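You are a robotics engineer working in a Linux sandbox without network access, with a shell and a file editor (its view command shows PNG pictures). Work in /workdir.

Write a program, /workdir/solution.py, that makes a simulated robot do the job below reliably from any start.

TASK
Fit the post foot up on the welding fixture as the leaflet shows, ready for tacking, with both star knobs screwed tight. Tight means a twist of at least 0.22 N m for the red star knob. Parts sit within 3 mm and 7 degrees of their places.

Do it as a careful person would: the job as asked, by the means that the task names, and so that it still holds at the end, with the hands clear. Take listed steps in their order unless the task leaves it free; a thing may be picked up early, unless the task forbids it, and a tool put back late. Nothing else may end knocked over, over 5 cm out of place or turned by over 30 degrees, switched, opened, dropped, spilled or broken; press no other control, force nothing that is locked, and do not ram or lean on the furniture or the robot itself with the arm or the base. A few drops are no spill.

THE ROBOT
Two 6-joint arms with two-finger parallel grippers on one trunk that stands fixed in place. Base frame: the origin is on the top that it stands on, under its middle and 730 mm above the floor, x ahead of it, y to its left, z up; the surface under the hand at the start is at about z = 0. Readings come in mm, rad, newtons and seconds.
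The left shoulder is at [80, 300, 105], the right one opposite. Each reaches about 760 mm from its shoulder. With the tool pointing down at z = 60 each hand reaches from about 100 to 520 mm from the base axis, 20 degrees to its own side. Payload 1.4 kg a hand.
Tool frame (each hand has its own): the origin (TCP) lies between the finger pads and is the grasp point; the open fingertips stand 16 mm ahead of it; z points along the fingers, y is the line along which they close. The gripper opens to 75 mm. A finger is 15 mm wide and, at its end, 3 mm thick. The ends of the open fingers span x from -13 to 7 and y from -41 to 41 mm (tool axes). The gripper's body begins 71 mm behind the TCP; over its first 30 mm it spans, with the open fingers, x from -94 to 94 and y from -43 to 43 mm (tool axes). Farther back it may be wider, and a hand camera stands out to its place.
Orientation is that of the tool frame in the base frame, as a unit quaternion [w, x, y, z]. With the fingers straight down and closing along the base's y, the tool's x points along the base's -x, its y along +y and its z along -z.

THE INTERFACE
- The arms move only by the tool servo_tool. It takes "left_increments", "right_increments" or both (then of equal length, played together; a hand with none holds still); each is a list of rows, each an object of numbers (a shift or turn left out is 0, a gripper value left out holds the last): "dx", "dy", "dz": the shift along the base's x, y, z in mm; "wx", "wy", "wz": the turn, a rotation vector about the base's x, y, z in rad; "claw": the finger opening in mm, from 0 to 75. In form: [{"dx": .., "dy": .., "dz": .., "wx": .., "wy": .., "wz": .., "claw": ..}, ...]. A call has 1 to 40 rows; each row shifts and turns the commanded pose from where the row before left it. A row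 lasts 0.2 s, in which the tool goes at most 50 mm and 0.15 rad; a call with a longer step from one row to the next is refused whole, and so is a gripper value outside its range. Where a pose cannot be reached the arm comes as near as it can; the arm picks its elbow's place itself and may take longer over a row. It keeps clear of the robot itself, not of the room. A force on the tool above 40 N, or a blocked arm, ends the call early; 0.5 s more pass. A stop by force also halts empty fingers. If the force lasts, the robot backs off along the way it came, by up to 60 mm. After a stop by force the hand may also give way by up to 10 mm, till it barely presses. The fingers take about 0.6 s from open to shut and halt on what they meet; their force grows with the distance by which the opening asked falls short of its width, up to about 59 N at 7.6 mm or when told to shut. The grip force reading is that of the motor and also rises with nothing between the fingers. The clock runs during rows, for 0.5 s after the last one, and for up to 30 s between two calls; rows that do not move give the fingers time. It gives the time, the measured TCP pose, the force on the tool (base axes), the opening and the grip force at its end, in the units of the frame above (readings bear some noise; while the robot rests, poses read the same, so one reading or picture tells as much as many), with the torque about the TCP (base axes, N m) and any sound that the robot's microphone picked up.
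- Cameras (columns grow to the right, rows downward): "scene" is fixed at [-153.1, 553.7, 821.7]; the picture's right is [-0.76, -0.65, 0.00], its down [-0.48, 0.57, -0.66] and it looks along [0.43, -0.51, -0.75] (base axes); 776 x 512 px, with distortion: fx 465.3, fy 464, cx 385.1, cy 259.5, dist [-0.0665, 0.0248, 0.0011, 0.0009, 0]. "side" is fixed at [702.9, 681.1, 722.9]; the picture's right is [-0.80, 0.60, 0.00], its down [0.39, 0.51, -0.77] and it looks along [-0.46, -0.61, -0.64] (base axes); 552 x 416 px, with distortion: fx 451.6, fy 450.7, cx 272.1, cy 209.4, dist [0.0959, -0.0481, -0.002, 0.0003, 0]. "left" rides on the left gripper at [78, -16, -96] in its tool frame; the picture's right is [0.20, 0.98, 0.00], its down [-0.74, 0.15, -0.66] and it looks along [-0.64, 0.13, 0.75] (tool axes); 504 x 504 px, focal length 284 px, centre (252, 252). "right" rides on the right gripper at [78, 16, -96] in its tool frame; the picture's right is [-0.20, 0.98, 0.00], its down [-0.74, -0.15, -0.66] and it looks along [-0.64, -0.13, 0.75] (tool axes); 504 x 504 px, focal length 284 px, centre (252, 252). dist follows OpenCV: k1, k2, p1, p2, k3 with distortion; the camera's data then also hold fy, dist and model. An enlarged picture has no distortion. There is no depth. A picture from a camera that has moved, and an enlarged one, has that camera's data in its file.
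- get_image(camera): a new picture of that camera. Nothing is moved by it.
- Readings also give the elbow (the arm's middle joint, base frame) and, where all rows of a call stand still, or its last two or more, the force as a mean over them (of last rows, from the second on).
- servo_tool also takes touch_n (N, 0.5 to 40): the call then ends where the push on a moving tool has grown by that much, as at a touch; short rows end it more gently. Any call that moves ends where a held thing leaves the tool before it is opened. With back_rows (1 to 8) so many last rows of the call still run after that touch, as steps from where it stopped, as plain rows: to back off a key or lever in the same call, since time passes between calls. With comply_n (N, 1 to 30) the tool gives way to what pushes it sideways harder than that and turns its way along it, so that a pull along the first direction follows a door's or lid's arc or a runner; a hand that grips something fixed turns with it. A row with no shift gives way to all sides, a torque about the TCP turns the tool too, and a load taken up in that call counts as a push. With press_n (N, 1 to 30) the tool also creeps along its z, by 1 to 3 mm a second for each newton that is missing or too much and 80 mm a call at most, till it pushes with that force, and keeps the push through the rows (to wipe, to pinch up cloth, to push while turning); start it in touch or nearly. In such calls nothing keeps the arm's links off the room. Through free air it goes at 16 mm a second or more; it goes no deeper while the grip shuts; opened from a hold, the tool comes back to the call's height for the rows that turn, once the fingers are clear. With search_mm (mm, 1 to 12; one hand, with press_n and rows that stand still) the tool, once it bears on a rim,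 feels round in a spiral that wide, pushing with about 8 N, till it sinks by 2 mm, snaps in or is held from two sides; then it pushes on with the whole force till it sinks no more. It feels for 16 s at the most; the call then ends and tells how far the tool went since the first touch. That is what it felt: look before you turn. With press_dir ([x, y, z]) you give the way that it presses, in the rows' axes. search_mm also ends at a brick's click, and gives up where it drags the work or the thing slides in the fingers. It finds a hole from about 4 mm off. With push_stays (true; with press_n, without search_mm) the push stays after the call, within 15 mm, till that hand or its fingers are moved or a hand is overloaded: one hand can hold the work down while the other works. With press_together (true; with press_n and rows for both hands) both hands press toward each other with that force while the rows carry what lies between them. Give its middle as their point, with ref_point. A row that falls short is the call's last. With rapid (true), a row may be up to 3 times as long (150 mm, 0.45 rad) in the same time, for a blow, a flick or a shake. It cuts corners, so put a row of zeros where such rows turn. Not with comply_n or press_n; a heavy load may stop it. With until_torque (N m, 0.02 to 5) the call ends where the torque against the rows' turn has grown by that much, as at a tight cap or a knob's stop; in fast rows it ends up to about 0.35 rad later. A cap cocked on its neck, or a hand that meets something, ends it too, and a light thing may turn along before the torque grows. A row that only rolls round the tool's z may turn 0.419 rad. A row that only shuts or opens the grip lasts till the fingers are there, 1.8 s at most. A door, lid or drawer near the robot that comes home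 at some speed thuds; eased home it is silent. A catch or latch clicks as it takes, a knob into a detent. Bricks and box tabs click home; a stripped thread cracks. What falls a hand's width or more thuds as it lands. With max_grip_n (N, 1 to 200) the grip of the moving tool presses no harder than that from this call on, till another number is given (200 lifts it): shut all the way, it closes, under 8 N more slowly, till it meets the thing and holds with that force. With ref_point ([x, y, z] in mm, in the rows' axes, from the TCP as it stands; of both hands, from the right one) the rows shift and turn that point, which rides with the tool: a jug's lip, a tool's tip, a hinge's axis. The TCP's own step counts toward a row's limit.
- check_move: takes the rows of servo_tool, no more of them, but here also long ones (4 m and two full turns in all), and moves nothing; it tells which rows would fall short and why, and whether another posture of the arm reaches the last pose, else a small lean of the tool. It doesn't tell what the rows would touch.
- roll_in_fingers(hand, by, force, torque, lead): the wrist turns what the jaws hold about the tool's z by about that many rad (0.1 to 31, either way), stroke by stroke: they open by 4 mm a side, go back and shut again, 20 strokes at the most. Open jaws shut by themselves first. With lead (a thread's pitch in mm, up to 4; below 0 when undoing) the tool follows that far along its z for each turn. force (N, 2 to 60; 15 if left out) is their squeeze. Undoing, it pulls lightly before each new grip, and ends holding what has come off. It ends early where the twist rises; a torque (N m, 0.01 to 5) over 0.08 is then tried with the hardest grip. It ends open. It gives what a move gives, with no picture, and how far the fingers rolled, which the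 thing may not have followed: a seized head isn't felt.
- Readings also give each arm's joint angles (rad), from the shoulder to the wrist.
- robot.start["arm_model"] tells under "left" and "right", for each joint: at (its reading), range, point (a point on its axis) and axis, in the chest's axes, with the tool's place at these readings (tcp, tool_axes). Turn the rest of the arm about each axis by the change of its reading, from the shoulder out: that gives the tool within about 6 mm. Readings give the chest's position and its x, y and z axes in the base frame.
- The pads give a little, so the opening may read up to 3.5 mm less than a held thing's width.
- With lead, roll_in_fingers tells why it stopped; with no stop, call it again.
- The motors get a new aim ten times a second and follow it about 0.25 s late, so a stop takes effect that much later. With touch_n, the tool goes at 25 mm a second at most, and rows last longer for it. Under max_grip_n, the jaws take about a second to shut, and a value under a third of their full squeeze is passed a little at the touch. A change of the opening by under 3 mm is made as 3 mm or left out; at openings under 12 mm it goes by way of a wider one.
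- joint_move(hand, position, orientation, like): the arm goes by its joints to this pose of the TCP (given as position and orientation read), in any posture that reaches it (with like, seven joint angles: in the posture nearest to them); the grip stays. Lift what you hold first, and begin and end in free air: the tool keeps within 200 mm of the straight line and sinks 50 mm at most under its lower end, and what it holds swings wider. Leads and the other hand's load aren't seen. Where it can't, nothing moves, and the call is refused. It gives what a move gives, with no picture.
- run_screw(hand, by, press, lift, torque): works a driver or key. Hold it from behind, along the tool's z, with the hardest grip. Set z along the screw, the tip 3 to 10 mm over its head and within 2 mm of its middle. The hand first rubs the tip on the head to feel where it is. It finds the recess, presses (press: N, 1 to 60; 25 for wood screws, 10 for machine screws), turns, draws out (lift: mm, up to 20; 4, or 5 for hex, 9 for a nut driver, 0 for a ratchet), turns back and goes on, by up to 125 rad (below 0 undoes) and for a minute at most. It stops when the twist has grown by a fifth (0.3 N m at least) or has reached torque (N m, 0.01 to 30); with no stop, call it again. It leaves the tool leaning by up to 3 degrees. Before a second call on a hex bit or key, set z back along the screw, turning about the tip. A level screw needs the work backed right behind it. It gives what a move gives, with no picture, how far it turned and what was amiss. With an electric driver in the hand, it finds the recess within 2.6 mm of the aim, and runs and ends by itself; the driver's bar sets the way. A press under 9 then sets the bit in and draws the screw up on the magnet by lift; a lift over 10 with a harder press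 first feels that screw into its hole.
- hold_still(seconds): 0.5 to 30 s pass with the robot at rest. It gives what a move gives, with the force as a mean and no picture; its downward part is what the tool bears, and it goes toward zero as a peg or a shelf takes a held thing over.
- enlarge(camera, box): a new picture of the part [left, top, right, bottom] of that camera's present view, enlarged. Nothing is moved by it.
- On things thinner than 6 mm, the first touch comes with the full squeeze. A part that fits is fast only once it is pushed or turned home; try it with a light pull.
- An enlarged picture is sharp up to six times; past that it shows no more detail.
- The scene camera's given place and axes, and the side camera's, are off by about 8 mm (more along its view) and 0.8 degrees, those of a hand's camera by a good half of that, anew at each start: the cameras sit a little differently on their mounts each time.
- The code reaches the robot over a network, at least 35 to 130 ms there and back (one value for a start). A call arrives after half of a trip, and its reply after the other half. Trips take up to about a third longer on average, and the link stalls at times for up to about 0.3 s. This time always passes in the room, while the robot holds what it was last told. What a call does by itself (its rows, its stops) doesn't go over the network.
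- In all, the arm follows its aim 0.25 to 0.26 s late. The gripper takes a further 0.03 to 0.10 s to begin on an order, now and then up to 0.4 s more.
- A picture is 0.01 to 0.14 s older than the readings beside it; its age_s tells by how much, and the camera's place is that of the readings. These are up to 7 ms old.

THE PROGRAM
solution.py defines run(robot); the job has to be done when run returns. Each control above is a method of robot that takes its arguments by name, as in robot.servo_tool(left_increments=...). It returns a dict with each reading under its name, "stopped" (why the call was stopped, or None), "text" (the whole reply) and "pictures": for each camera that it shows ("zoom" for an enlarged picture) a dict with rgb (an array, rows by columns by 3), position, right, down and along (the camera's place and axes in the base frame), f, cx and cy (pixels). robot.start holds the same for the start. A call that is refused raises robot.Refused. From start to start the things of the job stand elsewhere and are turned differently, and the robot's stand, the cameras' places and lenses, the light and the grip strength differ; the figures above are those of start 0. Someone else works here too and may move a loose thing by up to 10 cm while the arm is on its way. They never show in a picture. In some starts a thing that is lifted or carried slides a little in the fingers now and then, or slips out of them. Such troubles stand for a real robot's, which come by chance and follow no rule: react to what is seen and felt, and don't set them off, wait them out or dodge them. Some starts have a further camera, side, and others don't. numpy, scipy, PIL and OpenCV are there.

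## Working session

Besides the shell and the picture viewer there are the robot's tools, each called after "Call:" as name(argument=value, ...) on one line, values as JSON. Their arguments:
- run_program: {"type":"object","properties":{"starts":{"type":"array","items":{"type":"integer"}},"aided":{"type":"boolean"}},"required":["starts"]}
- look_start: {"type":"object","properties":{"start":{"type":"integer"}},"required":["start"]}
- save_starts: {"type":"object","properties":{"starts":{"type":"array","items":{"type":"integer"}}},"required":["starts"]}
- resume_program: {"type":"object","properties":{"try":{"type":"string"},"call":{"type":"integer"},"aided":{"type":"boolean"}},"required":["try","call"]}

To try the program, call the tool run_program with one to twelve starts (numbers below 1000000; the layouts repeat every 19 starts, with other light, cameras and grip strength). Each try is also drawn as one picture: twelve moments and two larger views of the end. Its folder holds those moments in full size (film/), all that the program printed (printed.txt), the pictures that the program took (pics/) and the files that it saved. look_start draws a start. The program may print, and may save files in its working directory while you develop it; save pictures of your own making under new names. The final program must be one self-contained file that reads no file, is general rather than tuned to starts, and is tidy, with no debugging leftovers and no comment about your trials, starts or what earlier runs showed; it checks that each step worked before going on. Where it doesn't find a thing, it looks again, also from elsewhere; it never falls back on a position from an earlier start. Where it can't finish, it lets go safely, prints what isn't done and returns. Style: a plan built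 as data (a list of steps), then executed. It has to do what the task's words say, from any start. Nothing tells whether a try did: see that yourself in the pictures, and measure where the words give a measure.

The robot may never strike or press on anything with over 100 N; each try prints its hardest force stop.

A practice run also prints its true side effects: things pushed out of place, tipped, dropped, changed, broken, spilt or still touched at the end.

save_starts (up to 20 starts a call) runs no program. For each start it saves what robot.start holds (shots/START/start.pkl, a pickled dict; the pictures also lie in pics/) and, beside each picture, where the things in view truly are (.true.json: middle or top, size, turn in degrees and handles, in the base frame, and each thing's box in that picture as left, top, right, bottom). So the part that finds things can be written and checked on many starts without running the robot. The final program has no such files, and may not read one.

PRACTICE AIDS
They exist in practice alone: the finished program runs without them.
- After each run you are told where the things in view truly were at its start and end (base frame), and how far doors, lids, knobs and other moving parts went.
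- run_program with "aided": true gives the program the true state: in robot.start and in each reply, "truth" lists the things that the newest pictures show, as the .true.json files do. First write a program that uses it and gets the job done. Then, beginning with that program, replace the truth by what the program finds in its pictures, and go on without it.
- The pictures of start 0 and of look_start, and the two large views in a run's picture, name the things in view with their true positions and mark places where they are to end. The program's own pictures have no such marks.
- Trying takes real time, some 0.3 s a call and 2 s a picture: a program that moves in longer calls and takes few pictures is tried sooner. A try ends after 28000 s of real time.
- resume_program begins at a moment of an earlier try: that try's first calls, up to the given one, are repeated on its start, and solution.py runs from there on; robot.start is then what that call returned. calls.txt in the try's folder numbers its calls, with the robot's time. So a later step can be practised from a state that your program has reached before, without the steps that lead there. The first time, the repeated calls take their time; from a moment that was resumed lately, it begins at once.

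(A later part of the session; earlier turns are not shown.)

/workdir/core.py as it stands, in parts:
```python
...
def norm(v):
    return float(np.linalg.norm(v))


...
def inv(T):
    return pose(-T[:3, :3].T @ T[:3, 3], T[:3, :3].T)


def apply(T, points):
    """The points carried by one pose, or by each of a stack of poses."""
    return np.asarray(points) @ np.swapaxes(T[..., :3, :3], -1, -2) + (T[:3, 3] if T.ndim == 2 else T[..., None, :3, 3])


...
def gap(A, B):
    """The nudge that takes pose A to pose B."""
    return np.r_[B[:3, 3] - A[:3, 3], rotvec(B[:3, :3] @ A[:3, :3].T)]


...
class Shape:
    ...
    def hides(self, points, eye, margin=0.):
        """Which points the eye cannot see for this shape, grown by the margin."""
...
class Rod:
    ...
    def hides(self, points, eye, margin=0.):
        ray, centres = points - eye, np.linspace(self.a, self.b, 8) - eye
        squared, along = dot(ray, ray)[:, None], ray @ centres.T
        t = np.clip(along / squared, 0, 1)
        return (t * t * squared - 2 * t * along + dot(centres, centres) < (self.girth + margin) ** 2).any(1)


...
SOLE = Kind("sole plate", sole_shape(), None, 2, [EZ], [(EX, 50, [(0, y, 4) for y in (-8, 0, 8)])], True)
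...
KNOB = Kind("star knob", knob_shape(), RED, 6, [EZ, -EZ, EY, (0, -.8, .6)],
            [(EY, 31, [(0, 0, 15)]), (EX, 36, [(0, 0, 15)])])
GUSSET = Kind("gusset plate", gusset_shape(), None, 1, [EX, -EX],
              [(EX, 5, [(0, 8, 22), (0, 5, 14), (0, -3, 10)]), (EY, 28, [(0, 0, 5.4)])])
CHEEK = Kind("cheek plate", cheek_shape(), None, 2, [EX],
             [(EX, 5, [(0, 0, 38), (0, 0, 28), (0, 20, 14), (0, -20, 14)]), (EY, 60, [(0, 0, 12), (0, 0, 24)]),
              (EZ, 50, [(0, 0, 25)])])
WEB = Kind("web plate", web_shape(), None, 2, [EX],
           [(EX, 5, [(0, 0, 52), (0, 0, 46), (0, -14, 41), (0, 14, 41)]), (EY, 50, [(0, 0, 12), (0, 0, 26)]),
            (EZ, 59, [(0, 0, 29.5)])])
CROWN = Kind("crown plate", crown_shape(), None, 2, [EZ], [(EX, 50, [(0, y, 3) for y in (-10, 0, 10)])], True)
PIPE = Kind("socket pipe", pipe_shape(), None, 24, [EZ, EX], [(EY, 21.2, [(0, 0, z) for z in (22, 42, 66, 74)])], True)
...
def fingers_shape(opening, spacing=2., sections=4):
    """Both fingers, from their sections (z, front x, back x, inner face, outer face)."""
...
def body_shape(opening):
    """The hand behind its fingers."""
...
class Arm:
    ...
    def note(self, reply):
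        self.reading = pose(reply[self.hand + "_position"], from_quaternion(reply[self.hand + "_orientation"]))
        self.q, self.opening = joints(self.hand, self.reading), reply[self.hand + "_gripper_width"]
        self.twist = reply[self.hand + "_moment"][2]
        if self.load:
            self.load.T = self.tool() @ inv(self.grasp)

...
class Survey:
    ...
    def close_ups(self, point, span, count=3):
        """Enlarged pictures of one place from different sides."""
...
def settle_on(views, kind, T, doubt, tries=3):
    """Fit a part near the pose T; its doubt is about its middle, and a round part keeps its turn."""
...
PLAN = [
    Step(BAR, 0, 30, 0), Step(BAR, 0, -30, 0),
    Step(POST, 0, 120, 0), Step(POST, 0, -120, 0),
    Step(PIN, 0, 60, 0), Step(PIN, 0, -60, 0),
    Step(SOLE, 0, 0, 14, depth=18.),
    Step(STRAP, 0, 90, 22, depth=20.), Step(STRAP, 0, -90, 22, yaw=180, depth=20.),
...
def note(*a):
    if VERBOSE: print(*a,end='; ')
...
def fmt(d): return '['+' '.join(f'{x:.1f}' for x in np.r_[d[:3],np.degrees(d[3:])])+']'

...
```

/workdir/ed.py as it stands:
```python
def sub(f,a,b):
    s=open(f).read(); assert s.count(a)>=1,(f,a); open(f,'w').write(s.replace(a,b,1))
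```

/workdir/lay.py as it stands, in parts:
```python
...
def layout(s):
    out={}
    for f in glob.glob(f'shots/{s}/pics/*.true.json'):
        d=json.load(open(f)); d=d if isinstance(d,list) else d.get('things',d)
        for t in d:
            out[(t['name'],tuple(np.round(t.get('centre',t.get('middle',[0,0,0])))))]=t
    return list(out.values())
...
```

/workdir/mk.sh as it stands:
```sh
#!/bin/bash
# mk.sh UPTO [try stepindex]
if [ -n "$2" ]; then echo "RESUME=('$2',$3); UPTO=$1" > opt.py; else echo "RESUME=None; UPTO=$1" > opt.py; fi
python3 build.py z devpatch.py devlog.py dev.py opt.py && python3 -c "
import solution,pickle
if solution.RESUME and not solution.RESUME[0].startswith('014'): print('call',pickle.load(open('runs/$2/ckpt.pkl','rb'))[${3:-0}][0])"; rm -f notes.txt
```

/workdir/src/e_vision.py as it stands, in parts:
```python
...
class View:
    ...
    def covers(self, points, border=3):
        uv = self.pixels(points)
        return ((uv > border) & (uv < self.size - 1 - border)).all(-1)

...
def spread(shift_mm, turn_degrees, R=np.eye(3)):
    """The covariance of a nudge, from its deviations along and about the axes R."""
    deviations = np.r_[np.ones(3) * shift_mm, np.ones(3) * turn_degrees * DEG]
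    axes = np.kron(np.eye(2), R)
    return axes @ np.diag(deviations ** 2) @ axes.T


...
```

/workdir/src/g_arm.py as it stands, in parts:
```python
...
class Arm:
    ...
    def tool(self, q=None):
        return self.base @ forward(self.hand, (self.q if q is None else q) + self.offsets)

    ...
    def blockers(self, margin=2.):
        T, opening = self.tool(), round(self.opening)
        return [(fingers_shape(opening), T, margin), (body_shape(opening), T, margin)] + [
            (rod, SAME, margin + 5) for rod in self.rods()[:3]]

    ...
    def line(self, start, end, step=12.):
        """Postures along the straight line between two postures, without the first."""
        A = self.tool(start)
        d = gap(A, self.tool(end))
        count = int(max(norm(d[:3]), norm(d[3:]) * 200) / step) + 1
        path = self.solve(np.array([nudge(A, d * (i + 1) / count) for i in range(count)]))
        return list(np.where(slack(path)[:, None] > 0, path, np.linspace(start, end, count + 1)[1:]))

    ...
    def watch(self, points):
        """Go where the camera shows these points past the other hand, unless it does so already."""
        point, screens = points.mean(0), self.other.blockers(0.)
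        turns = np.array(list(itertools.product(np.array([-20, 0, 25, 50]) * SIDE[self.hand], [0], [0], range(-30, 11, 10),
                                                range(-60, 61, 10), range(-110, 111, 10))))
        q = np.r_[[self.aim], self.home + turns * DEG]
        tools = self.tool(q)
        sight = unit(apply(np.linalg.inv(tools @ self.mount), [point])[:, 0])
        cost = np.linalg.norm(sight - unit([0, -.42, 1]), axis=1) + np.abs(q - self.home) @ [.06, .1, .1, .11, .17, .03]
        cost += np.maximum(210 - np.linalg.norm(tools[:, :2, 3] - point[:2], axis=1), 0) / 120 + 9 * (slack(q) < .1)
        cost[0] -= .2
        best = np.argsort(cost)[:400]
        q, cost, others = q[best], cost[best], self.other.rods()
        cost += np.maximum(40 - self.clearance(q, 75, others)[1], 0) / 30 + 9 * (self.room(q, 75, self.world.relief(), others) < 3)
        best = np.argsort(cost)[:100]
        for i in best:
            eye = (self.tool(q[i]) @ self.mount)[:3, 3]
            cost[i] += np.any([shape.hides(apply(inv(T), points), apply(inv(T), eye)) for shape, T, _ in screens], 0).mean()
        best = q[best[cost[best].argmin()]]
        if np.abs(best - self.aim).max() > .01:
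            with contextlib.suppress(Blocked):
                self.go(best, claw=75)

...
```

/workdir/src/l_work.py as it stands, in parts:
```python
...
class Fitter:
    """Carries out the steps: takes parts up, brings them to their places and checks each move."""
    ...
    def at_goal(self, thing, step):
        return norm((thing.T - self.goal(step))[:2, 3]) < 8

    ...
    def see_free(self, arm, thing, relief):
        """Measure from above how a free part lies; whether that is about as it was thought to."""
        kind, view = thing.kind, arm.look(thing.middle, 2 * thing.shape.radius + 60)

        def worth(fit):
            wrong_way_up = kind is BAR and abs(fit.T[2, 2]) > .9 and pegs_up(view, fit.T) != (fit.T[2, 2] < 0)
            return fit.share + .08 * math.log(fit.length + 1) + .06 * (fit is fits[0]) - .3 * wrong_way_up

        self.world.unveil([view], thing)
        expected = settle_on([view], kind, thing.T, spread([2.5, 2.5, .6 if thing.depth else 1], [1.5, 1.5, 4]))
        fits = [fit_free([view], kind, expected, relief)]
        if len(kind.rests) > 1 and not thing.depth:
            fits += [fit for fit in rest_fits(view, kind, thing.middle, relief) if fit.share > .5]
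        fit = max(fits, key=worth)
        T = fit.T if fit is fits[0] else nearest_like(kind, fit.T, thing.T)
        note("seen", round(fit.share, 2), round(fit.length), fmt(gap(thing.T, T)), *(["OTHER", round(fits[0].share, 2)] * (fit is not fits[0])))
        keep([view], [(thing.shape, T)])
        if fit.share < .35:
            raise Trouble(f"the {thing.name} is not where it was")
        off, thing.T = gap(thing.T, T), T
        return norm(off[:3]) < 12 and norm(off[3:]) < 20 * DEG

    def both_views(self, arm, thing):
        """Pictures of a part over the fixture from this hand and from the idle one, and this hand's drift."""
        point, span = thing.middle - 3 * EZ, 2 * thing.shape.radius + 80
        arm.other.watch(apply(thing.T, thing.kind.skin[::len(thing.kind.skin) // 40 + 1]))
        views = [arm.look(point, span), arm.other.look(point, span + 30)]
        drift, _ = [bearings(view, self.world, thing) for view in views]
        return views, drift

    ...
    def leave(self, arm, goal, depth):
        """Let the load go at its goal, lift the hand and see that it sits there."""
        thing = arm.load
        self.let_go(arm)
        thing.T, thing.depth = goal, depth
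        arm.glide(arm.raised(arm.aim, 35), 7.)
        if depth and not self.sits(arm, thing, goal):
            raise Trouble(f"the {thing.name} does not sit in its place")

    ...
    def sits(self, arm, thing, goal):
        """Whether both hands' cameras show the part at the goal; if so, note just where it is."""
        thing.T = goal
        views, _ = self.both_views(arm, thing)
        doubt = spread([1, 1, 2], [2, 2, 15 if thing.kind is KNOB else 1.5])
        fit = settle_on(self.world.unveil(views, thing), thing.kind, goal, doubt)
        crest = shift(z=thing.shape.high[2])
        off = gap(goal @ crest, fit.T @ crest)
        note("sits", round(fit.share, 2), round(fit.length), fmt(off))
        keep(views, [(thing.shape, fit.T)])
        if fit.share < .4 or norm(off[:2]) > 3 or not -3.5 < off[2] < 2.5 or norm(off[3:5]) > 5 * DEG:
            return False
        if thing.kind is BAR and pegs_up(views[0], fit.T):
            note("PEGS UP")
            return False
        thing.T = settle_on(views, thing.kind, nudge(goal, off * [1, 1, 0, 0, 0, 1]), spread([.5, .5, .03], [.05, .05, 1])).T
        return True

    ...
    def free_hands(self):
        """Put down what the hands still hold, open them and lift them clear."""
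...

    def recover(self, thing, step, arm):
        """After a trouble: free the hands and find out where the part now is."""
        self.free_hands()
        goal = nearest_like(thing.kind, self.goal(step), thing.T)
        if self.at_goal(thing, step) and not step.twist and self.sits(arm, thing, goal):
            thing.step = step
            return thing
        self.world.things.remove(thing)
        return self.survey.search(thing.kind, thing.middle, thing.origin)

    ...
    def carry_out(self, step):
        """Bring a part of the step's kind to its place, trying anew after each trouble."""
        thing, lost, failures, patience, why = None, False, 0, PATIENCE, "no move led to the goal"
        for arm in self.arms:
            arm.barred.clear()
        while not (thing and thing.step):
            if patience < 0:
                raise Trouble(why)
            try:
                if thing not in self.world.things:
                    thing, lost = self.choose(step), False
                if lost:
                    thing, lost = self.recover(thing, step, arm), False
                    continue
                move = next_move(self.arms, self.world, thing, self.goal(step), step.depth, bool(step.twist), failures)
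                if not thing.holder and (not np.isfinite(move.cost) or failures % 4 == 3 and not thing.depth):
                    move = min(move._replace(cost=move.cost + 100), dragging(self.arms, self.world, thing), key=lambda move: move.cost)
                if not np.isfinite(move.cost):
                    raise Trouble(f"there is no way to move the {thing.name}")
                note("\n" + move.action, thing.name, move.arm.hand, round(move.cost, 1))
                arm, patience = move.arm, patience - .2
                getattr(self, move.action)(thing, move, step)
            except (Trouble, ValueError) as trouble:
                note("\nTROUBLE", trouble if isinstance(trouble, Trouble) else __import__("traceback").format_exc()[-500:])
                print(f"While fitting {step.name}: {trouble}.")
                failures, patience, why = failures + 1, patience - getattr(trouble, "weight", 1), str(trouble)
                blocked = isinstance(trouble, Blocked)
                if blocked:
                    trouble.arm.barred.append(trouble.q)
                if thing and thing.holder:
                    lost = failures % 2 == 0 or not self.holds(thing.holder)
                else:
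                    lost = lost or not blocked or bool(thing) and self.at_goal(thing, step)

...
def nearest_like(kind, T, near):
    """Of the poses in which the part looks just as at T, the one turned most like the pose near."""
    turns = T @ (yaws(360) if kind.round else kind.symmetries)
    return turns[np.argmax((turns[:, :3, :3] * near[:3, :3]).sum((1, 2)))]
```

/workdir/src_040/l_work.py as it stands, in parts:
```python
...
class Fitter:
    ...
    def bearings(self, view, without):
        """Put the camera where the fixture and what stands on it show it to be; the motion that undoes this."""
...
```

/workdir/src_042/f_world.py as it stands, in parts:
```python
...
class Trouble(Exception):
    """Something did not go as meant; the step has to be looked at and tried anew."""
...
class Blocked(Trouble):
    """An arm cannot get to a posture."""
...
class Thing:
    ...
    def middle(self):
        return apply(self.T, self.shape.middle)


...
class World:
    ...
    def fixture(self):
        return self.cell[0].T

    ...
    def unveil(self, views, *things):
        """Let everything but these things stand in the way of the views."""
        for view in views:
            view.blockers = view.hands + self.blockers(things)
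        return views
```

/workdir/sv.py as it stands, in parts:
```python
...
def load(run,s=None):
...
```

```bash
cd /workdir && sed -n 95,266p src/h_survey.py; cat src/f_world.py | sed -n 1,50p
```

```text
        for _ in range(3):
            H, g = self.prior.copy(), -self.prior @ self.x
            for arm, q, camera, information in self.sightings:
                modelled, J = self.jacobian(arm, q)
                miss = gap(modelled, self.world.fixture @ camera)
                weight = 1 if len(self.sightings) < 12 else min(1, 25 / (miss @ information @ miss + 1e-9)) ** .5
                H, g = H + weight * J.T @ information @ J, g + weight * J.T @ information @ miss
            self.covariance = np.linalg.inv(H)
            self.x = self.x + self.covariance @ g
            self.world.set_fixture(nudge(self.first, np.r_[self.x[-3:-1], 0, 0, 0, self.x[-1]]))
            for i, arm in enumerate(self.arms):
                arm.set_errors(self.x[i * self.count:(i + 1) * self.count])


def lookouts():
    """High postures from which a hand's camera looks down on the table."""
    planar = []
    for radius, tilt in itertools.product((150, 220, 300, 370), (0, 14)):
        column = joints("left", np.array([shift(60 + radius, 300, z) @ turn(EY, -tilt) @ DOWN for z in range(180, 110, -5)]))
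        planar += list(column[slack(column) > .1][:1, 1:4])
    wrists = [(0, 0)] + [(side * s, roll * s) for s in (1, -1) for side, roll in ((0, 45), (0, 90), (-25, 80), (-45, 90), (20, 80))]
    return np.array([[yaw * DEG, *bends, side * DEG, roll * DEG] for bends in planar for yaw in range(-105, 106, 15)
                     for side, roll in wrists])


def in_sight(cameras, points, farthest=420):
    """For each camera pose and point, whether the point shows above the fingers, large and not too slantwise."""
    offsets = (points - cameras[:, None, :3, 3]).astype(np.float32)
    local, distance = offsets @ cameras[:, :3, :3].astype(np.float32), np.linalg.norm(offsets, axis=-1)
    across, down = local[..., 0] / local[..., 2], local[..., 1] / local[..., 2]
    inside = (local[..., 2] > 0) & (np.abs(across) < .8) & (down > -.8) & (down < -.08)
    return inside & (distance < farthest) & (-offsets[..., 2] > .55 * distance)


class Survey:
    """Chooses and takes the pictures that calibrate the arms and show the table."""

    def __init__(self, arms, world):
        self.arms, self.world, self.views, self.calibration = arms, world, [], None
        self.lookouts = lookouts()

    def free_lookouts(self, arm, floor=105):
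        """The lookouts at which the hand is clear of all known things and above any loose part."""
        q = self.lookouts
        points = apply(arm.tool(q), hand_points(arm.hand, 75)[0][::3])
        clear = (points[..., 2] > np.maximum(self.world.relief().height(points) + 30, floor)).all(1)
        clear &= (points[..., 1] * SIDE[arm.hand] > -120).all(1) & (q[:, 0] * SIDE[arm.hand] > -80 * DEG)
        return q[clear][arm.room(q[clear], 75, self.world.relief(), spare=2) == 3]

    def take(self, choices, point=None, span=None):
        """Pictures from those of the chosen (arm, posture) pairs that can be got to."""
        views = []
        for arm, q in choices:
            with contextlib.suppress(Blocked):
                arm.other.withdraw()
            with contextlib.suppress(Blocked):
                arm.travel(q, claw=75, landing=True)
                views.append(arm.look(point, span))
        return views

    def find_fixture(self):
        for (yaw, radius), arm in itertools.product(((-42, 190), (-15, 190), (-60, 215), (-35, 250)), self.arms):
            T = pose(shoulder(arm.hand)) @ turn(EZ, yaw * SIDE[arm.hand]) @ shift(radius, 0, 150) @ DOWN
            for view in self.take([(arm, arm.solve(T))]):
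                fit = find_rings(view)
                if fit.share > .6:
                    self.world.set_fixture(shift(*fit.T[:2, 3], DECK) @ turn(EZ, rotvec(fit.T[:3, :3])[2] / DEG))
                    self.calibration = Calibration(self.arms, self.world)
                    self.learn(view)
                    return
        raise Trouble("the fixture was not found")

    def calibrate(self, arm, count=7):
        """Look at the rings first, then at the landmarks from the postures that teach the most."""
        calibration, F, q = self.calibration, self.world.fixture, self.free_lookouts(arm)
        cameras = arm.tool(q) @ arm.mount
        marks = apply(F, np.r_[FIXTURE.samples[::25, :3], FURNITURE.samples[::25, :3]])
        shown = in_sight(cameras, marks).mean(1)
        slant = unit(cameras[:, :3, 3] - F[:3, 3])[:, 2]
        ringed = in_sight(cameras, apply(F, 1.7 * RINGS), 600).mean(1) + slant
        fresh = np.ones(len(q), bool)
        for attempt in range(3 * count):
            learned = sum(sighting[0] is arm for sighting in calibration.sightings)
            if learned == count or attempt > 2 * count and learned > 3:
                return
            merit = np.where(fresh, ringed if learned < 3 or attempt > 1.5 * count else shown, -1)
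            choices = np.argsort(-merit)[:(1, 15, 15, 120)[min(learned, 3)]]
            best = max(choices, key=lambda i: np.linalg.slogdet(calibration.doubt(arm, q[i]))[1])
            fresh &= np.abs(q - q[best]).max(1) > .3
            self.learn(*self.take([(arm, q[best])]))
        raise Trouble(f"the {arm.hand} arm could not be calibrated")

    def cover(self, points, times=2, known=()):
        """New pictures, so that with the known ones each point of the table is seen that many times."""
        choices = [(arm, q) for arm in self.arms for q in self.free_lookouts(arm)]
        cameras = np.array([arm.tool(q) @ arm.mount for arm, q in choices])
        shown = in_sight(cameras, points)
        needed = times - sum(in_sight(view.T[None], points)[0].astype(int) for view in known) + np.zeros(len(points), int)
        chosen = []
        while True:
            gains = shown @ np.maximum(needed, 0).astype(np.float32)
            best = int(np.argmax(gains))
            if gains[best] < max(1, len(points) / 70):
                break
            chosen.append(choices[best])
            needed = needed - shown[best]
            shown[np.linalg.norm(cameras[:, :3, 3] - cameras[best, :3, 3], axis=1) < 60] = False
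        chosen.sort(key=lambda choice: (choice[0].hand, choice[1][0] * SIDE[choice[0].hand]))
        return self.take(chosen)

    def learn(self, *views):
        """Keep the pictures, calibrate with them and give all kept ones their new camera poses."""
        for view in views:
            self.views.append(view)
            self.calibration.add(view)
        for view in self.views:
            view.T = view.arm.tool(view.q) @ view.arm.mount

    def table(self, step=25.):
        points, usable = table_grid(self.world, step)
        return points[usable]

    def explore(self):
        """Calibrate the arms and find the fixture, the leaflet and the parts."""
        world = self.world
        self.find_fixture()
        guess = world.add(leaflet_shape(720), world.fixture @ shift(190, -20, -DECK), name="leaflet")
        for arm in self.arms:
            self.calibrate(arm)
        self.learn(*self.cover(self.table(), 2, self.views))
        world.things.remove(guess)
        world.add(LEAFLET, find_leaflet(self.views, world).T, name="leaflet")
        self.learn(*self.cover(self.table(), 2, self.views))
        missing = find_racked(self.views, world)
        if not find_loose(self.views, world, missing + LOOSE, self.close_ups):
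            world.unseen = 60.
        self.views.clear()

    def close_ups(self, point, span, count=3):
        """Enlarged pictures of one place from different sides."""
        choices = [(arm, q) for arm in self.arms for q in self.free_lookouts(arm)]
        cameras = np.array([arm.tool(q) @ arm.mount for arm, q in choices])
        around = point + np.c_[circle(span / 3, sides=6), np.zeros(6)]
        sights, views = unit(cameras[:, :3, 3] - point), []
        worth = in_sight(cameras, around, 520).mean(1) ** 2 * (1.2 - np.abs(sights[:, 2] - .85)) ** 2
        for _ in range(count):
            best = int(np.argmax(worth))
            if worth[best] > .1:
                views += self.take([choices[best]], point, span)
            worth *= np.clip(np.linalg.norm(sights - sights[best], axis=1) * 1.6, 0, 1)
        return views

    def search(self, kind, *trail):
        """Look for a part along its trail, which is where it was last and where it came from, then farther and farther off."""
        world, points, views, stages = self.world, self.table(), [], [(None, (), 2), (None, (), 4)]
        known, others = list(world.things), []
        if trail:
            last, back = trail[0], (trail[-1] - trail[0]) * [1, 1, 0]
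            along = [last + unit(back) * min(way, norm(back)) for way in (0, 60, 120)]
            around = last + np.c_[circle(85, sides=6), np.zeros(6)]
            stages = [((last, 150), along, 2), ((last, 280), around, 2), (None, (), 3)]
        for within, places, times in stages:
            area = points[np.linalg.norm((points - within[0])[:, :2], axis=1) < within[1]] if within else points
            views += self.cover(area, times, views)
            places = [np.r_[place[:2], world.relief().ground(place) / 2 + 12] for place in places]
            others += forget_moved(views, world, *within) if within and within[1] < 200 else []
            others = find_loose(views, world, [kind] + others, self.close_ups, within, places)
            for thing in world.things:
                if thing.kind is kind and thing not in known:
                    return thing
            others.remove(kind)
        raise Missing(f"no {kind.name} was found")


# ---------------------------------------------------------------- what is known of the table

class Trouble(Exception):
    """Something did not go as meant; the step has to be looked at and tried anew."""
    weight = 1


class Missing(Trouble):
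    """A part is nowhere to be seen."""
    weight = 6


class Blocked(Trouble):
    """An arm cannot get to a posture."""
    weight = .4

    def __init__(self, arm, q, why):
        super().__init__(f"the {arm.hand} arm {why}")
        self.arm, self.q = arm, q


class Thing:
    """A part or a piece of furniture at the pose T."""

    def __init__(self, shape, T, kind=None, name=None):
        self.shape, self.T, self.kind, self.name = shape, T, kind, name or kind.name
        self.holder, self.step, self.depth, self.origin = None, None, 0., self.middle

    @property
    def middle(self):
        return apply(self.T, self.shape.middle)


class Relief:
    """A height map of things, grown by each of the margins, to test many points at once."""

    CORNER, CELL, SIZE, MARGINS = np.array([-150., -825.]), 1.5, (620, 1130), (1.5, 4.5, 9.)

    def __init__(self, things):
        heights = np.full(self.SIZE, -99, np.float32)
        slabs = [apply(thing.T, piece) for thing in things for piece in thing.shape.pieces]
        for slab in sorted(slabs, key=lambda corners: corners[:, 2].max()):
            outline = cv2.convexHull(((slab[:, :2] - self.CORNER) / self.CELL * 16).astype(np.int32)[:, ::-1].copy())
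            cv2.fillConvexPoly(heights, outline, float(slab[:, 2].max()), shift=4)
        self.bare, self.maps = np.maximum(heights, 0), []
        for margin in self.MARGINS:
            disc = cv2.getStructuringElement(cv2.MORPH_ELLIPSE, (2 * round(margin / self.CELL) + 1,) * 2)
            self.maps.append(cv2.dilate(self.bare, disc) + margin * .6)
```

```bash
cd /workdir && cat dev.py devpatch.py devlog.py | cut -c1-220; cat ed.py; grep -n "int(\|round(" src/*.py | grep -v "note(" | grep -v "round(opening\|round(self.opening\|round(arm.opening" | cut -c1-190
```

```text
import time,os,traceback
SKIP=()
KINDS={k.name:k for k in (BAR,POST,PIN,SOLE,STRAP,KNOB,GUSSET,CHEEK,WEB,CROWN,PIPE)}
def restore014(world,arms,s):
    run=f'/workdir/runs/014_start{s}'; D=pickle.load(open(run+'/survey.pkl','rb'))
    for a,e in zip(arms,D['errors']): a.set_errors(e)
    world.set_fixture(D['F'])
    for n,T in pickle.load(open(run+'/found.pkl','rb')):
        t=world.add(LEAFLET,T,name=n) if n=='leaflet' else world.add(KINDS[n].shape,T,KINDS[n])
        if t.kind in (CHEEK,WEB,GUSSET): t.depth=12.
    world.unseen=60
def snapshot(world,arms):
    return dict(F=world.fixture,unseen=world.unseen,arms=[(a.errors,a.command,None) for a in arms],
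      things=[(t.name,t.T,t.depth,t.step and PLAN.index(t.step)) for t in world.things if t.kind or t.name=='leaflet'])
def restore(world,arms,S):
    world.set_fixture(S['F']); world.unseen=S['unseen']
    for a,(e,c,r) in zip(arms,S['arms']): a.set_errors(e); a.command=c
    for n,T,d,s in S['things']:
        t=world.add(LEAFLET,T,name=n) if n=='leaflet' else world.add(KINDS[n].shape,T,KINDS[n])
        t.depth=d; t.step=None if s is None else PLAN[s]
def save_views(V,name):
    pickle.dump([dict(png=cv2.imencode('.png',v.rgb)[1],f=v.f,c=v.centre,T=v.T,hand=v.arm.hand,q=v.q,oq=v.other_q,op=v.opening,oop=v.other_opening) for v in V],open(name,'wb'))
class Keeper(list):
    def clear(s):
        if s: save_views(s,'views.pkl'); note('\nviews',len(s))
        del s[:]
import sys
DROPS=(); PDROP=.6; ARMED=[False]; RNG=[None]
_call=Arm.call
def _inject(self,control,**k):
    key=self.hand+'_increments'
    if ARMED[0] and self.load and key in k and sys._getframe(3).f_code.co_name=='go' and len(k[key])>6:
        ARMED[0]=False; n=int(RNG[0].integers(3,min(len(k[key])-1,22))); rows=[dict(r) for r in k[key][:n+2]]; rows[n-1]['claw']=float(min(self.width+10,75))
        reply=_call(self,control,**{key:rows}); note('INJECT',n,len(k[key]),self.load.middle.round())
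        return dict(reply,stopped='INJ')
    return _call(self,control,**k)
Arm.call=_inject
def run(robot):
    RNG[0]=np.random.default_rng(int(abs(sum(robot.start['left_position'])+3*sum(robot.start['right_position']))*100))
    robot=Logger(robot); world=World(); arms=[Arm(robot,h,world) for h in SIDE]; arms[0].other,arms[1].other=arms[1],arms[0]
    survey=Survey(arms,world); fitter=Fitter(arms,world,survey); CK={}; base=0; first=0
    try:
        if RESUME and RESUME[0].startswith('014'): restore014(world,arms,int(RESUME[0].split('start')[1])); base=RESUME[1]
        elif RESUME:
            base,S=pickle.load(open(f'/workdir/runs/{RESUME[0]}/ckpt.pkl','rb'))[RESUME[1]]; first=RESUME[1]; restore(world,arms,S)
        else:
            survey.views=Keeper()
            try: survey.explore()
            finally: survey.views.clear()
            note('\nsurvey',len(survey.views),round(time.process_time()))
        for i,step in list(enumerate(PLAN))[first:UPTO]:
            if i in SKIP: continue
            CK[i]=(base+len(robot.log)-1,snapshot(world,arms)); pickle.dump(CK,open('ckpt.pkl','wb'))
            note(f'\n@{i} call {CK[i][0]} t {robot.clock:.0f} cpu {time.process_time():.0f}')
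            ARMED[0]=i in DROPS and RNG[0].random()<PDROP
            try: fitter.carry_out(step); robot.save()
            except Exception as t:
                note('\nFAILED',i,t if isinstance(t,Trouble) else traceback.format_exc()[-700:]); print('FAILED',i,t); robot.save()
                try: fitter.free_hands()
                except Trouble as t: print('free',t); break
                if not DROPS or i in (4,5,6,13,14,15,16,17): break
        CK[UPTO]=(base+len(robot.log)-1,snapshot(world,arms)); pickle.dump(CK,open('ckpt.pkl','wb'))
        note(f'\n@{UPTO} call {CK[UPTO][0]} t {robot.clock:.0f}')
        for arm in arms: arm.withdraw()
    except Trouble as t: print('TROUBLE',t)
    except Exception: print(traceback.format_exc()[-900:])
    finally: robot.save()

_se,_no,_lo,_vi=Arm.set_errors,Arm.note,Arm.look,View.__init__
def _se2(s,e): s.errors=e; _se(s,e)
def _no2(s,r): s.force=np.array(r[s.hand+'_contact_force']); _no(s,r)
def _lo2(s,*a):
    v=_lo(s,*a); v.opening,v.other_q,v.other_opening=s.opening,s.other.q,s.other.opening; return v
Arm.set_errors,Arm.note,Arm.look=_se2,_no2,_lo2
View.__init__=lambda s,p,T=SAME:_vi(s,p,T)

import pickle
NOTES=open('notes.txt','w'); KEPT=[]
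def note(*a): print(*a,end='; ',file=NOTES,flush=True)
def fmt(d): return '['+' '.join(f'{x:.1f}' for x in np.r_[d[:3],np.degrees(d[3:])])+']'
def keep(views,items,**more):
    for v in views:
        im=(255*(v.rgb/255.)**.7).astype(np.uint8)
        for shape,T in items:
            o=Outline(v,[(shape,SAME)],T,5000)
            if len(o.points):
                uv,n,l=o.project(T); off,w=v.peaks(uv,n,2); hit=(w*np.exp(-.5*(off/1.2)**2)).max(1)
                for p,h in zip(uv,hit): cv2.circle(im,tuple(int(x) for x in np.round(p*16)),12,(0,255,0) if h>.4 else (255,0,255),-1,cv2.LINE_AA,4)
        cv2.imwrite(f'fit{len(KEPT):03d}.jpg',im[:,:,::-1]); note(f'#{len(KEPT)}')
        KEPT.append(dict(more,steps=[t.step and PLAN.index(t.step) for t in v.arm.world.things],F=v.arm.world.fixture,raw=cv2.imwrite(f'raw{len(KEPT):03d}.png',v.rgb),f=v.f,c=v.centre,T=v.T,hand=v.arm.hand,q=v.q,oq=v.oth
             things=[(t.name,t.T,t.holder and t.holder.hand) for t in v.arm.world.things],item=[(next((t.name for t in v.arm.world.things if t.shape is s),None),T) for s,T in items],errors=(v.arm.errors,v.arm.other.error
class Logger:
    def __init__(s,robot):
        s.clock=0; s._r=robot; s.start=robot.start; s.Refused=robot.Refused; s.log=[('start',{},{k:v for k,v in robot.start.items() if k!='pictures'})]
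    def __getattr__(s,n):
        f=getattr(s._r,n)
        def g(**k):
            r=f(**k); s.log.append((n,k,{a:b for a,b in r.items() if a!='pictures'}))
            s.clock=r.get('clock',s.clock)
            if r.get('stopped'): note('STOP',r['stopped'])
            return r
        return g
    def save(s):
        pickle.dump(s.log,open('log.pkl','wb')); pickle.dump(KEPT,open('kept.pkl','wb'))
np.set_printoptions(linewidth=200,suppress=True)
def sub(f,a,b):
    s=open(f).read(); assert s.count(a)>=1,(f,a); open(f,'w').write(s.replace(a,b,1))
src/c_shape.py:27:        count = max(1, int(norm(b - a) / self.spacing + .37))
src/c_shape.py:59:            count = max(8, int(2 * math.pi * r / self.spacing + .37))
src/c_shape.py:82:        hulls = [np.unique(ConvexHull(p).equations.round(4), axis=0) for p in self.pieces]
src/c_shape.py:102:                count = max(1, int((z1 - z0) / self.spacing + .37))
src/e_vision.py:81:        mask[tuple(self.pixels(Outline(self, group, SAME, 9999).points).round().astype(int).T[::-1])] = True
src/e_vision.py:163:        field = sample(self.view.grain(2 ** (round(2 * math.log2(max(blur, .7))) / 2)), self.view.pixels(moved))
src/f_world.py:49:            disc = cv2.getStructuringElement(cv2.MORPH_ELLIPSE, (2 * round(margin / self.CELL) + 1,) * 2)
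src/f_world.py:68:    def ground(self, points):
src/g_arm.py:116:        return list(q[:1 + int(np.cumprod(self.room(q[1:], 75, relief) == 3).sum())])
src/g_arm.py:136:            count = int(max(norm(d[:3]) / 48, norm(d[3:]) / .145) / (3 if options.get("rapid") else 1)) + 1
src/g_arm.py:137:            step = np.r_[(d[:3] / count).round(1), (d[3:] / count).round(3)]
src/g_arm.py:159:        count = int(max(norm(d[:3]), norm(d[3:]) * 200) / step) + 1
src/g_arm.py:193:        angles = np.linspace(start, end, int(abs(end - start) / pace) + 3)
src/g_arm.py:204:            ends.append(5 * side * int(np.argmin(np.r_[free, False])))
src/g_arm.py:258:            dense = np.linspace(a, b, int(np.abs(b - a).max() / .02) + 2)
src/g_arm.py:270:        count = int(1.4 * max(np.abs(b - a).max(), np.abs(b - a)[3:].sum() / 1.5) / pace) + 2
src/g_arm.py:333:        half = 252 if local is None else int(np.clip(142 * span / max(local[2], 1), 45, 252))
src/h_survey.py:33:    on, off = (np.sort([np.roll(flat, tuple((offset / 1.5).round().astype(int)), (0, 1))
src/h_survey.py:196:            best = int(np.argmax(gains))
src/h_survey.py:241:            best = int(np.argmax(worth))
src/h_survey.py:259:            places = [np.r_[place[:2], world.relief().ground(place) / 2 + 12] for place in places]
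src/i_find.py:17:        best = int(np.argmax(worth))
src/i_find.py:84:    free = Relief([thing for thing in world.things if not thing.kind]).ground(points) < 31
src/i_find.py:85:    points[..., 2] = Relief([thing for thing in world.things if not thing.kind or thing.step]).ground(points) + 9
src/i_find.py:156:    levels = np.unique((np.percentile(patch[:, 2] - 9, [10, 80]) / 8).round() * 8)
src/i_find.py:184:    spots = np.c_[spots, Relief([thing for thing in world.things if not thing.kind or thing.step]).ground(spots)]
src/i_find.py:225:    height = lowest - relief.ground(middle)
src/i_find.py:240:    ground = relief.ground(middle)
src/i_find.py:301:        thing.depth = min(max(world.relief(thing).ground(thing.middle) - apply(fit.T, kind.skin)[:, 2].min(), 0), 56)
src/j_plan.py:75:    places = [(T, depth) for T, depth in slots if relief.ground(T[:3, 3]) < T[2, 3] + 2]
src/j_plan.py:102:            points = apply(T, hand_points(two.hand, round(width_two + GAP))[0][::2])
src/j_plan.py:152:        if np.mean(relief.ground(swept) > swept[..., 2] + 3) > .003:
src/j_plan.py:155:        crowded = np.mean(relief.ground(ring + way) > skin[:, 2].min() + 3)
src/l_work.py:435:                print(f"While fitting {step.name}: {trouble}.")
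src/m_main.py:16:        print(f"Stopped, for {trouble}. Not fitted:", "; ".join(step.name for step in to_do))
src/m_main.py:21:            print(f"The hands could not be drawn back, for {trouble}.")
```

```bash
cd /workdir && python3 - <<'E'
import glob,json,collections
c=collections.defaultdict(list)
for d in sorted(glob.glob('shots/*'),key=lambda d:int(d.split('/')[1])):
    s=int(d.split('/')[1])
    for f in glob.glob(d+'/pics/*true.json')+glob.glob(d+'/*true.json'):
        J=json.load(open(f)); J=J if isinstance(J,list) else J.get('things',J)
        m=[t for t in J if 'sole' in t.get('name','')]
        if m:
            p=m[0].get('middle'); c[(round(p[0]-115,-1),round(p[1]+255,-1))].append(s); break
for k in sorted(c): print(k,c[k])
E
grep -n "def hides" -A14 src/c_shape.py | head -50; grep -n "def locate" -A42 src/e_vision.py
```

```text
115:    def hides(self, points, eye, margin=0.):
116-        """Which points the eye cannot see for this shape, grown by the margin."""
117-        ray = points - eye
118-        t = np.clip(ray @ (self.middle - eye) / dot(ray, ray), 0, 1)
119-        near = np.linalg.norm(eye + ray * t[:, None] - self.middle, axis=1) < self.radius + 2 * margin + 1
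120-        hidden = np.zeros(len(points), bool)
121-        if near.any():
122-            start = (points[near] @ self.planes[:, :3].T + self.planes[:, 3] - margin).astype(np.float32)
123-            end = (self.planes[:, :3] @ eye + self.planes[:, 3] - margin).astype(np.float32)
124-            t = start / (start - end + 1e-9)
125-            enter = np.where(start > 0, np.where(end > 0, 2, t), 0)
126-            leave = np.where((end > 0) & (start <= 0), t, 1)
127-            hidden[near] = (np.maximum.reduceat(enter, self.starts, axis=1)
128-                            < np.minimum.reduceat(leave, self.starts, axis=1)).any(1)
129-        return hidden
--
144:    def hides(self, points, eye, margin=0.):
145-        ray, centres = points - eye, np.linspace(self.a, self.b, 8) - eye
146-        squared, along = dot(ray, ray)[:, None], ray @ centres.T
147-        t = np.clip(along / squared, 0, 1)
148-        return (t * t * squared - 2 * t * along + dot(centres, centres) < (self.girth + margin) ** 2).any(1)
222:def locate(views, group, expected, covariance, tries=3):
223-    """Search round the expected pose as far as the covariance allows, then refine; the best fit."""
224-    outlines = [o for o in (Outline(view, group, expected) for view in views) if len(o.points) > 5]
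225-    if not outlines:
226-        return Fit(expected)
227-    root = np.linalg.cholesky(covariance)
228-    motion = np.concatenate([o.jacobian(expected, o.project(expected)[1]) for o in outlines]) @ root
229-    _, sizes, modes = np.linalg.svd(motion / math.sqrt(len(motion)), full_matrices=False)
230-    seeds = [np.zeros(6)]
231-    if sizes[0] > 1.2:
232-        blur = max(1., np.prod(np.maximum(sizes[:3], 1)) ** (1 / 3) / 3.2)
233-        cloud = NOISE * 1.15 * np.where(sizes > .6 * blur, 1, 0)
234-        score = sum(o.scores(expected, cloud @ modes @ root.T, blur) for o in outlines) / len(outlines)
235-        score = score - .004 * dot(cloud, cloud)
236-        seeds = []
237-        for _ in range(tries):
238-            best = cloud[np.argmax(score)]
239-            score = np.where(np.linalg.norm((cloud - best) * sizes, axis=1) < 1.6 * blur, -9, score)
240-            width = blur
241-            while width > 1.5:
242-                near = best + NOISE[:300] * np.minimum(width / np.maximum(sizes, 1e-6), .7) * .8
243-                width /= 2
244-                rating = sum(o.scores(expected, near @ modes @ root.T, width) for o in outlines) / len(outlines)
245-                best = near[np.argmax(rating - .004 * dot(near, near))]
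246-            seeds.append(best @ modes @ root.T)
247-    fits = [refine(views, group, nudge(expected, seed), expected, covariance) for seed in seeds]
248-    return max(fits, key=lambda fit: fit.share - .004 * surprise(fit.T, expected, covariance))Traceback (most recent call last):
  File "<stdin>", line 9, in <module>
TypeError: 'NoneType' object is not subscriptable
```

```bash
cd /workdir && cat lay.py | head -20; f=$(ls shots/9668/pics/*true.json shots/9668/*true.json 2>/dev/null| head -1); echo $f; head -c 500 $f; ls shots | wc -l
```

```text
from sv import *
import json
def layout(s):
    out={}
    for f in glob.glob(f'shots/{s}/pics/*.true.json'):
        d=json.load(open(f)); d=d if isinstance(d,list) else d.get('things',d)
        for t in d:
            out[(t['name'],tuple(np.round(t.get('centre',t.get('middle',[0,0,0])))))]=t
    return list(out.values())
if __name__=='__main__':
    L=layout(0); print(L[0]); print(len(L))
    for s in (0,9):
        for t in layout(s): print(s,{k:v for k,v in t.items() if k!='box'})

19
```

```bash
cd /workdir && python3 - <<'E'
import glob,pickle,numpy as np
from lay import layout
for s in range(19):
    L=layout(s); t=[t for t in L if 'sole' in t['name']]
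    print(s,[ (k,v) for k,v in t[0].items() if k in('centre','middle','top')] if t else None,end=' | ')
print()
seen={}
for f in sorted(glob.glob('runs/*/ckpt.pkl')):
    try: C=pickle.load(open(f,'rb'))
    except Exception as e: continue
    if C: seen[int(f.split('start')[1].split('/')[0])]=tuple(next(iter(C.values()))[1]['F'][:2,3].round(-1).astype(int).tolist())
print(sorted((s%19,s,v) for s,v in seen.items()))
E
```

```text
0 [('centre', [420.0, -320.0, 18.0])] | 1 [('centre', [420.0, -320.0, 18.0])] | 2 [('centre', [420.0, -420.0, 18.0])] | 3 [('centre', [370.0, -70.0, 18.0])] | 4 [('centre', [420.0, -170.0, 18.0])] | 5 [('centre', [420.0, -420.0, 18.0])] | 6 [('centre', [420.0, -420.0, 18.0])] | 7 [('centre', [420.0, -220.0, 18.0])] | 8 [('centre', [420.0, -320.0, 18.0])] | 9 [('centre', [420.0, -420.0, 18.0])] | 10 [('centre', [420.0, -70.0, 18.0])] | 11 [('centre', [420.0, -420.0, 18.0])] | 12 [('centre', [420.0, -220.0, 18.0])] | 13 [('centre', [420.0, -220.0, 18.0])] | 14 [('centre', [420.0, -70.0, 18.0])] | 15 [('centre', [420.0, -220.0, 18.0])] | 16 [('centre', [320.0, -70.0, 18.0])] | 17 [('centre', [420.0, -70.0, 18.0])] | 18 [('centre', [420.0, -170.0, 18.0])] | 
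[(0, 0, (310, -70)), (0, 38, (310, -70)), (0, 114, (310, -70)), (1, 1, (300, -60)), (1, 20, (300, -60)), (2, 2, (300, -170)), (2, 21, (300, -170)), (2, 40, (300, -170)), (3, 3, (240, 190)), (3, 22, (240, 190)), (3, 41, (240, 190)), (4, 4, (300, 90)), (4, 23, (310, 90)), (4, 42, (300, 90)), (5, 5, (290, -170)), (5, 24, (290, -170)), (5, 100, (290, -170)), (6, 6, (310, -160)), (6, 44, (310, -160)), (6, 101, (310, -160)), (7, 7, (300, 40)), (7, 45, (300, 40)), (7, 102, (300, 40)), (8, 8, (300, -70)), (8, 27, (300, -70)), (8, 103, (300, -70)), (9, 9, (300, -180)), (9, 28, (300, -180)), (9, 104, (300, -180)), (10, 10, (300, 180)), (10, 105, (300, 180)), (11, 11, (290, -170)), (11, 30, (290, -170)), (11, 106, (290, -170)), (12, 12, (310, 40)), (12, 50, (310, 40)), (12, 107, (310, 40)), (13, 13, (310, 30)), (13, 51, (310, 30)), (13, 108, (310, 30)), (14, 14, (300, 190)), (14, 33, (300, 190)), (14, 109, (300, 190)), (15, 15, (310, 30)), (15, 34, (310, 30)), (15, 110, (310, 30)), (16, 16, (190, 190)), (17, 17, (310, 180)), (18, 18, (300, 90)), (18, 56, (300, 90))]
```

```bash
cd /workdir && cp -r src src_044 && python3 - <<'E'
from ed import sub
sub('src/g_arm.py','''        """Go where the camera shows these points past the other hand, unless it does so already."""
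        point, screens = points.mean(0), self.other.blockers(0.)
''','''        """Go where the camera shows these points past both hands, unless it does so already."""
        point, screens = points.mean(0), self.other.blockers(0.)
''')
sub('src/g_arm.py','''            eye = (self.tool(q[i]) @ self.mount)[:3, 3]
            cost[i] += np.any([shape.hides(apply(inv(T), points), apply(inv(T), eye)) for shape, T, _ in screens], 0).mean()
''','''            tool = self.tool(q[i])
            eye, hands = (tool @ self.mount)[:3, 3], screens + [(fingers_shape(75), tool, 3.), (body_shape(75), tool, 3.)]
            cost[i] += np.any([shape.hides(apply(inv(T), points), apply(inv(T), eye), margin) for shape, T, margin in hands], 0).mean()
''')
sub('src/g_arm.py','''        """Postures along the straight line between two postures, without the first."""
''','''        """Postures along the straight line between two postures, without the first."""
        if not np.isfinite(end).all():
            raise Blocked(self, self.aim, "cannot reach a pose")
''')
sub('src/f_world.py','''        self.holder, self.step, self.depth, self.origin = None, None, 0., self.middle
''','''        self.holder, self.step, self.depth, self.origin = None, None, 0., self.middle
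        self.confirmed = False
''')
sub('src/l_work.py','''        if fit.share < .35:
            raise Trouble(f"the {thing.name} is not where it was")
''','''        if fit.share < .35 and not thing.confirmed:
            raise Trouble(f"the {thing.name} does not show where it was")
        if fit.share < .35:
            T = bearings(view, self.world, thing) @ thing.T
''')
sub('src/l_work.py','''        off, thing.T = gap(thing.T, T), T
''','''        off, thing.T, thing.confirmed = gap(thing.T, T), T, False
''')
sub('src/l_work.py','''        views, _ = self.both_views(arm, thing)
        doubt = spread([1, 1, 2], [2, 2, 15 if thing.kind is KNOB else 1.5])
        fit = settle_on(self.world.unveil(views, thing), thing.kind, goal, doubt)
''','''        return self.shows_at(self.both_views(arm, thing)[0], thing, goal, .4)

    def stands(self, thing, T):
        """Whether near pictures from several sides show the part at the pose T, as one side may give no contrast."""
        views = self.survey.close_ups(apply(T, thing.shape.middle), 2 * thing.shape.radius + 110, 4)
        for view in views:
            bearings(view, self.world, thing)
        return len(views) > 1 and self.shows_at(views, thing, T, .5)

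    def shows_at(self, views, thing, goal, share):
        """Whether the views show that share of the part's edges at the goal; if so, note just where it is."""
        doubt = spread([1, 1, 2], [2, 2, 15 if thing.kind is KNOB else 1.5])
        fit = settle_on(self.world.unveil(views, thing), thing.kind, goal, doubt)
''')
sub('src/l_work.py','''        """Whether both hands' cameras show the part at the goal; if so, note just where it is."""
''','''        """Whether both hands' cameras show the part at the goal."""
''')
sub('src/l_work.py','if fit.share < .4 or norm(off[:2]) > 3','if fit.share < share or norm(off[:2]) > 3')
sub('src/l_work.py','''        self.free_hands()
        goal = nearest_like(thing.kind, self.goal(step), thing.T)
        if self.at_goal(thing, step) and not step.twist and self.sits(arm, thing, goal):
            thing.step = step
            return thing
''','''        carried = bool(thing.holder)
        self.free_hands()
        goal = nearest_like(thing.kind, self.goal(step), thing.T)
        if self.at_goal(thing, step) and not step.twist:
            if self.sits(arm, thing, goal) or self.stands(thing, goal):
                thing.step = step
                return thing
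        elif not carried and not thing.confirmed and self.stands(thing, thing.T):
            thing.confirmed = True
            return thing
''')
E
grep -n "def unveil" -A12 src/f_world.py; grep -n "def refine" -A32 src/e_vision.py
```

```text
109:    def unveil(self, views, *things):
110-        """Let everything but these things stand in the way of the views."""
111-        for view in views:
112-            view.blockers = view.hands + self.blockers(things)
113-        return views
184:def refine(views, group, T, expected, covariance, reaches=(5, 3)):
185-    """Pull the pose T of a group of shapes onto the views' edges, held toward the expected pose."""
186-    prior, fit = np.linalg.inv(covariance), Fit(T)
187-    for round_, reach in enumerate(reaches):
188-        last = round_ == len(reaches) - 1
189-        found = []
190-        for view in views:
191-            outline = Outline(view, group, T)
192-            if len(outline.points):
193-                uv, normals, length = outline.project(T)
194-                found.append((outline.jacobian(T, normals), length, *view.peaks(uv, normals, reach),
195-                              np.where(outline.outer, 1, .6)))
196-        if not found:
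197-            return Fit(T)
198-        J, length, offsets, weights, worth = (np.concatenate(x) for x in zip(*found))
199-        d, pull = np.zeros(6), gap(T, expected)
200-        for width in np.geomspace(reach / 2, .7 if last else reach / 4, 6):
201-            miss = offsets - (J @ d)[:, None]
202-            likely = weights * np.exp(-.5 * (miss / width) ** 2)
203-            weight = likely.sum(1) / (likely.sum(1) + .25) * length / 30 / max(.45, width / 2) ** 2
204-            mean = (likely * miss).sum(1) / (likely.sum(1) + 1e-9)
205-            information = J.T @ (J * weight[:, None])
206-            d = d + np.linalg.solve(information + prior, J.T @ (weight * mean) + prior @ (pull - d))
207-        T = nudge(T, d)
208-        hit = (weights * np.exp(-.5 * ((offsets - (J @ d)[:, None]) / 1.2) ** 2)).max(1)
209-        fit = Fit(T, float(hit @ (length * worth) / (length @ worth)), float(hit @ length), information)
210-    return fit
211-
212-
213-def surprise(T, expected, covariance):
214-    """The squared number of deviations by which T is off the expected pose."""
215-    d = gap(expected, T)
216-    return float(d @ np.linalg.solve(covariance, d))
```

```bash
cd /workdir && python3 - <<'E'
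from ed import sub
sub('src/f_world.py','''class Missing(Trouble):''','''class Unseen(Trouble):
    """A part does not show where it should be."""


class Missing(Trouble):''')
sub('src/l_work.py','raise Trouble(f"the {thing.name} does not show where it was")','raise Unseen(f"the {thing.name} does not show where it was")')
sub('src/l_work.py','raise Trouble(f"the {thing.name} does not sit in its place")','raise Unseen(f"the {thing.name} does not show in its place")')
sub('src/l_work.py','''    def recover(self, thing, step, arm):''','''    def recover(self, thing, step, arm, trouble):''')
sub('src/l_work.py','''        carried = bool(thing.holder)
''','')
sub('src/l_work.py','elif not carried and not thing.confirmed and self.stands(thing, thing.T):','elif isinstance(trouble, Unseen) and self.stands(thing, thing.T):')
sub('src/l_work.py','''PATIENCE, "no move led to the goal"''','''PATIENCE, Trouble("no move led to the goal")''')
sub('src/l_work.py','''                raise Trouble(why)''','''                raise why''')
sub('src/l_work.py','self.recover(thing, step, arm), False','self.recover(thing, step, arm, why), False')
sub('src/l_work.py','''getattr(trouble, "weight", 1), str(trouble)''','''getattr(trouble, "weight", 1), trouble''')
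E
cp dev.py dev_plain.py
python3 - <<'E'
s=open('/workdir/dev.py').read()
inj='''
FAKE={}
_sits,_see,_shows=Fitter.sits,Fitter.see_free,Fitter.shows_at
def _sits2(s,arm,thing,goal):
    ok=_sits(s,arm,thing,goal); k=('s',id(thing))
    if k not in FAKE: FAKE[k]=2 if thing.kind in (GUSSET,CHEEK,WEB,CROWN,PIPE,SOLE) and RNG[0].random()<.35 else 0
    if FAKE[k]: FAKE[k]-=1; note('FAKESITS'); return False
    return ok
def _see2(s,arm,thing,relief):
    k=('f',id(thing),round(thing.middle[1],-2))
    if k not in FAKE: FAKE[k]=2 if RNG[0].random()<(.8 if thing.kind is GUSSET and thing.depth==7 else .12) else 0
    if not FAKE[k]: return _see(s,arm,thing,relief)
    FAKE[k]-=1; note('FAKESEE')
    global fit_free,rest_fits
    a,b=fit_free,rest_fits
    def ff(*x):
        f=a(*x); note('true',round(f.share,2),fmt(gap(thing.T,f.T))); f.share=.2; return f
    fit_free,rest_fits=ff,lambda *x:[]
    T0=thing.T
    try:
        r=_see(s,arm,thing,relief); note('used',fmt(gap(T0,thing.T))); return r
    finally: fit_free,rest_fits=a,b
def _shows2(s,views,thing,goal,share):
    if share>.45:
        for st in PLAN[11:]:
            G=s.world.fixture@st.place
            if not any(t.step is st for t in s.world.things) and all(norm((t.T-G)[:3,3])>5 for t in s.world.things) and views[0].covers(G[:3,3],0):
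                note('absent',st.kind.name[:5],round(settle_on(s.world.unveil(views,thing),st.kind,G,spread([1,1,2],[2,2,1.5])).share,2))
        note('STANDS',len(views))
    return _shows(s,views,thing,goal,share)
Fitter.sits,Fitter.see_free,Fitter.shows_at=_sits2,_see2,_shows2
def run(robot):'''
open('/workdir/dev.py','w').write(s.replace('\ndef run(robot):',inj,1))
E
grep -n "def covers" -A6 src/e_vision.py; ./mk.sh 19; python3 -c "import solution"
```

```text
44:    def covers(self, points, border=3):
45-        uv = self.pixels(points)
46-        return ((uv > border) & (uv < self.size - 1 - border)).all(-1)
47-
48-    def sees(self, points, blockers=None):
49-        seen = self.covers(points)
50-        blockers = self.blockers if blockers is None else blockers
```

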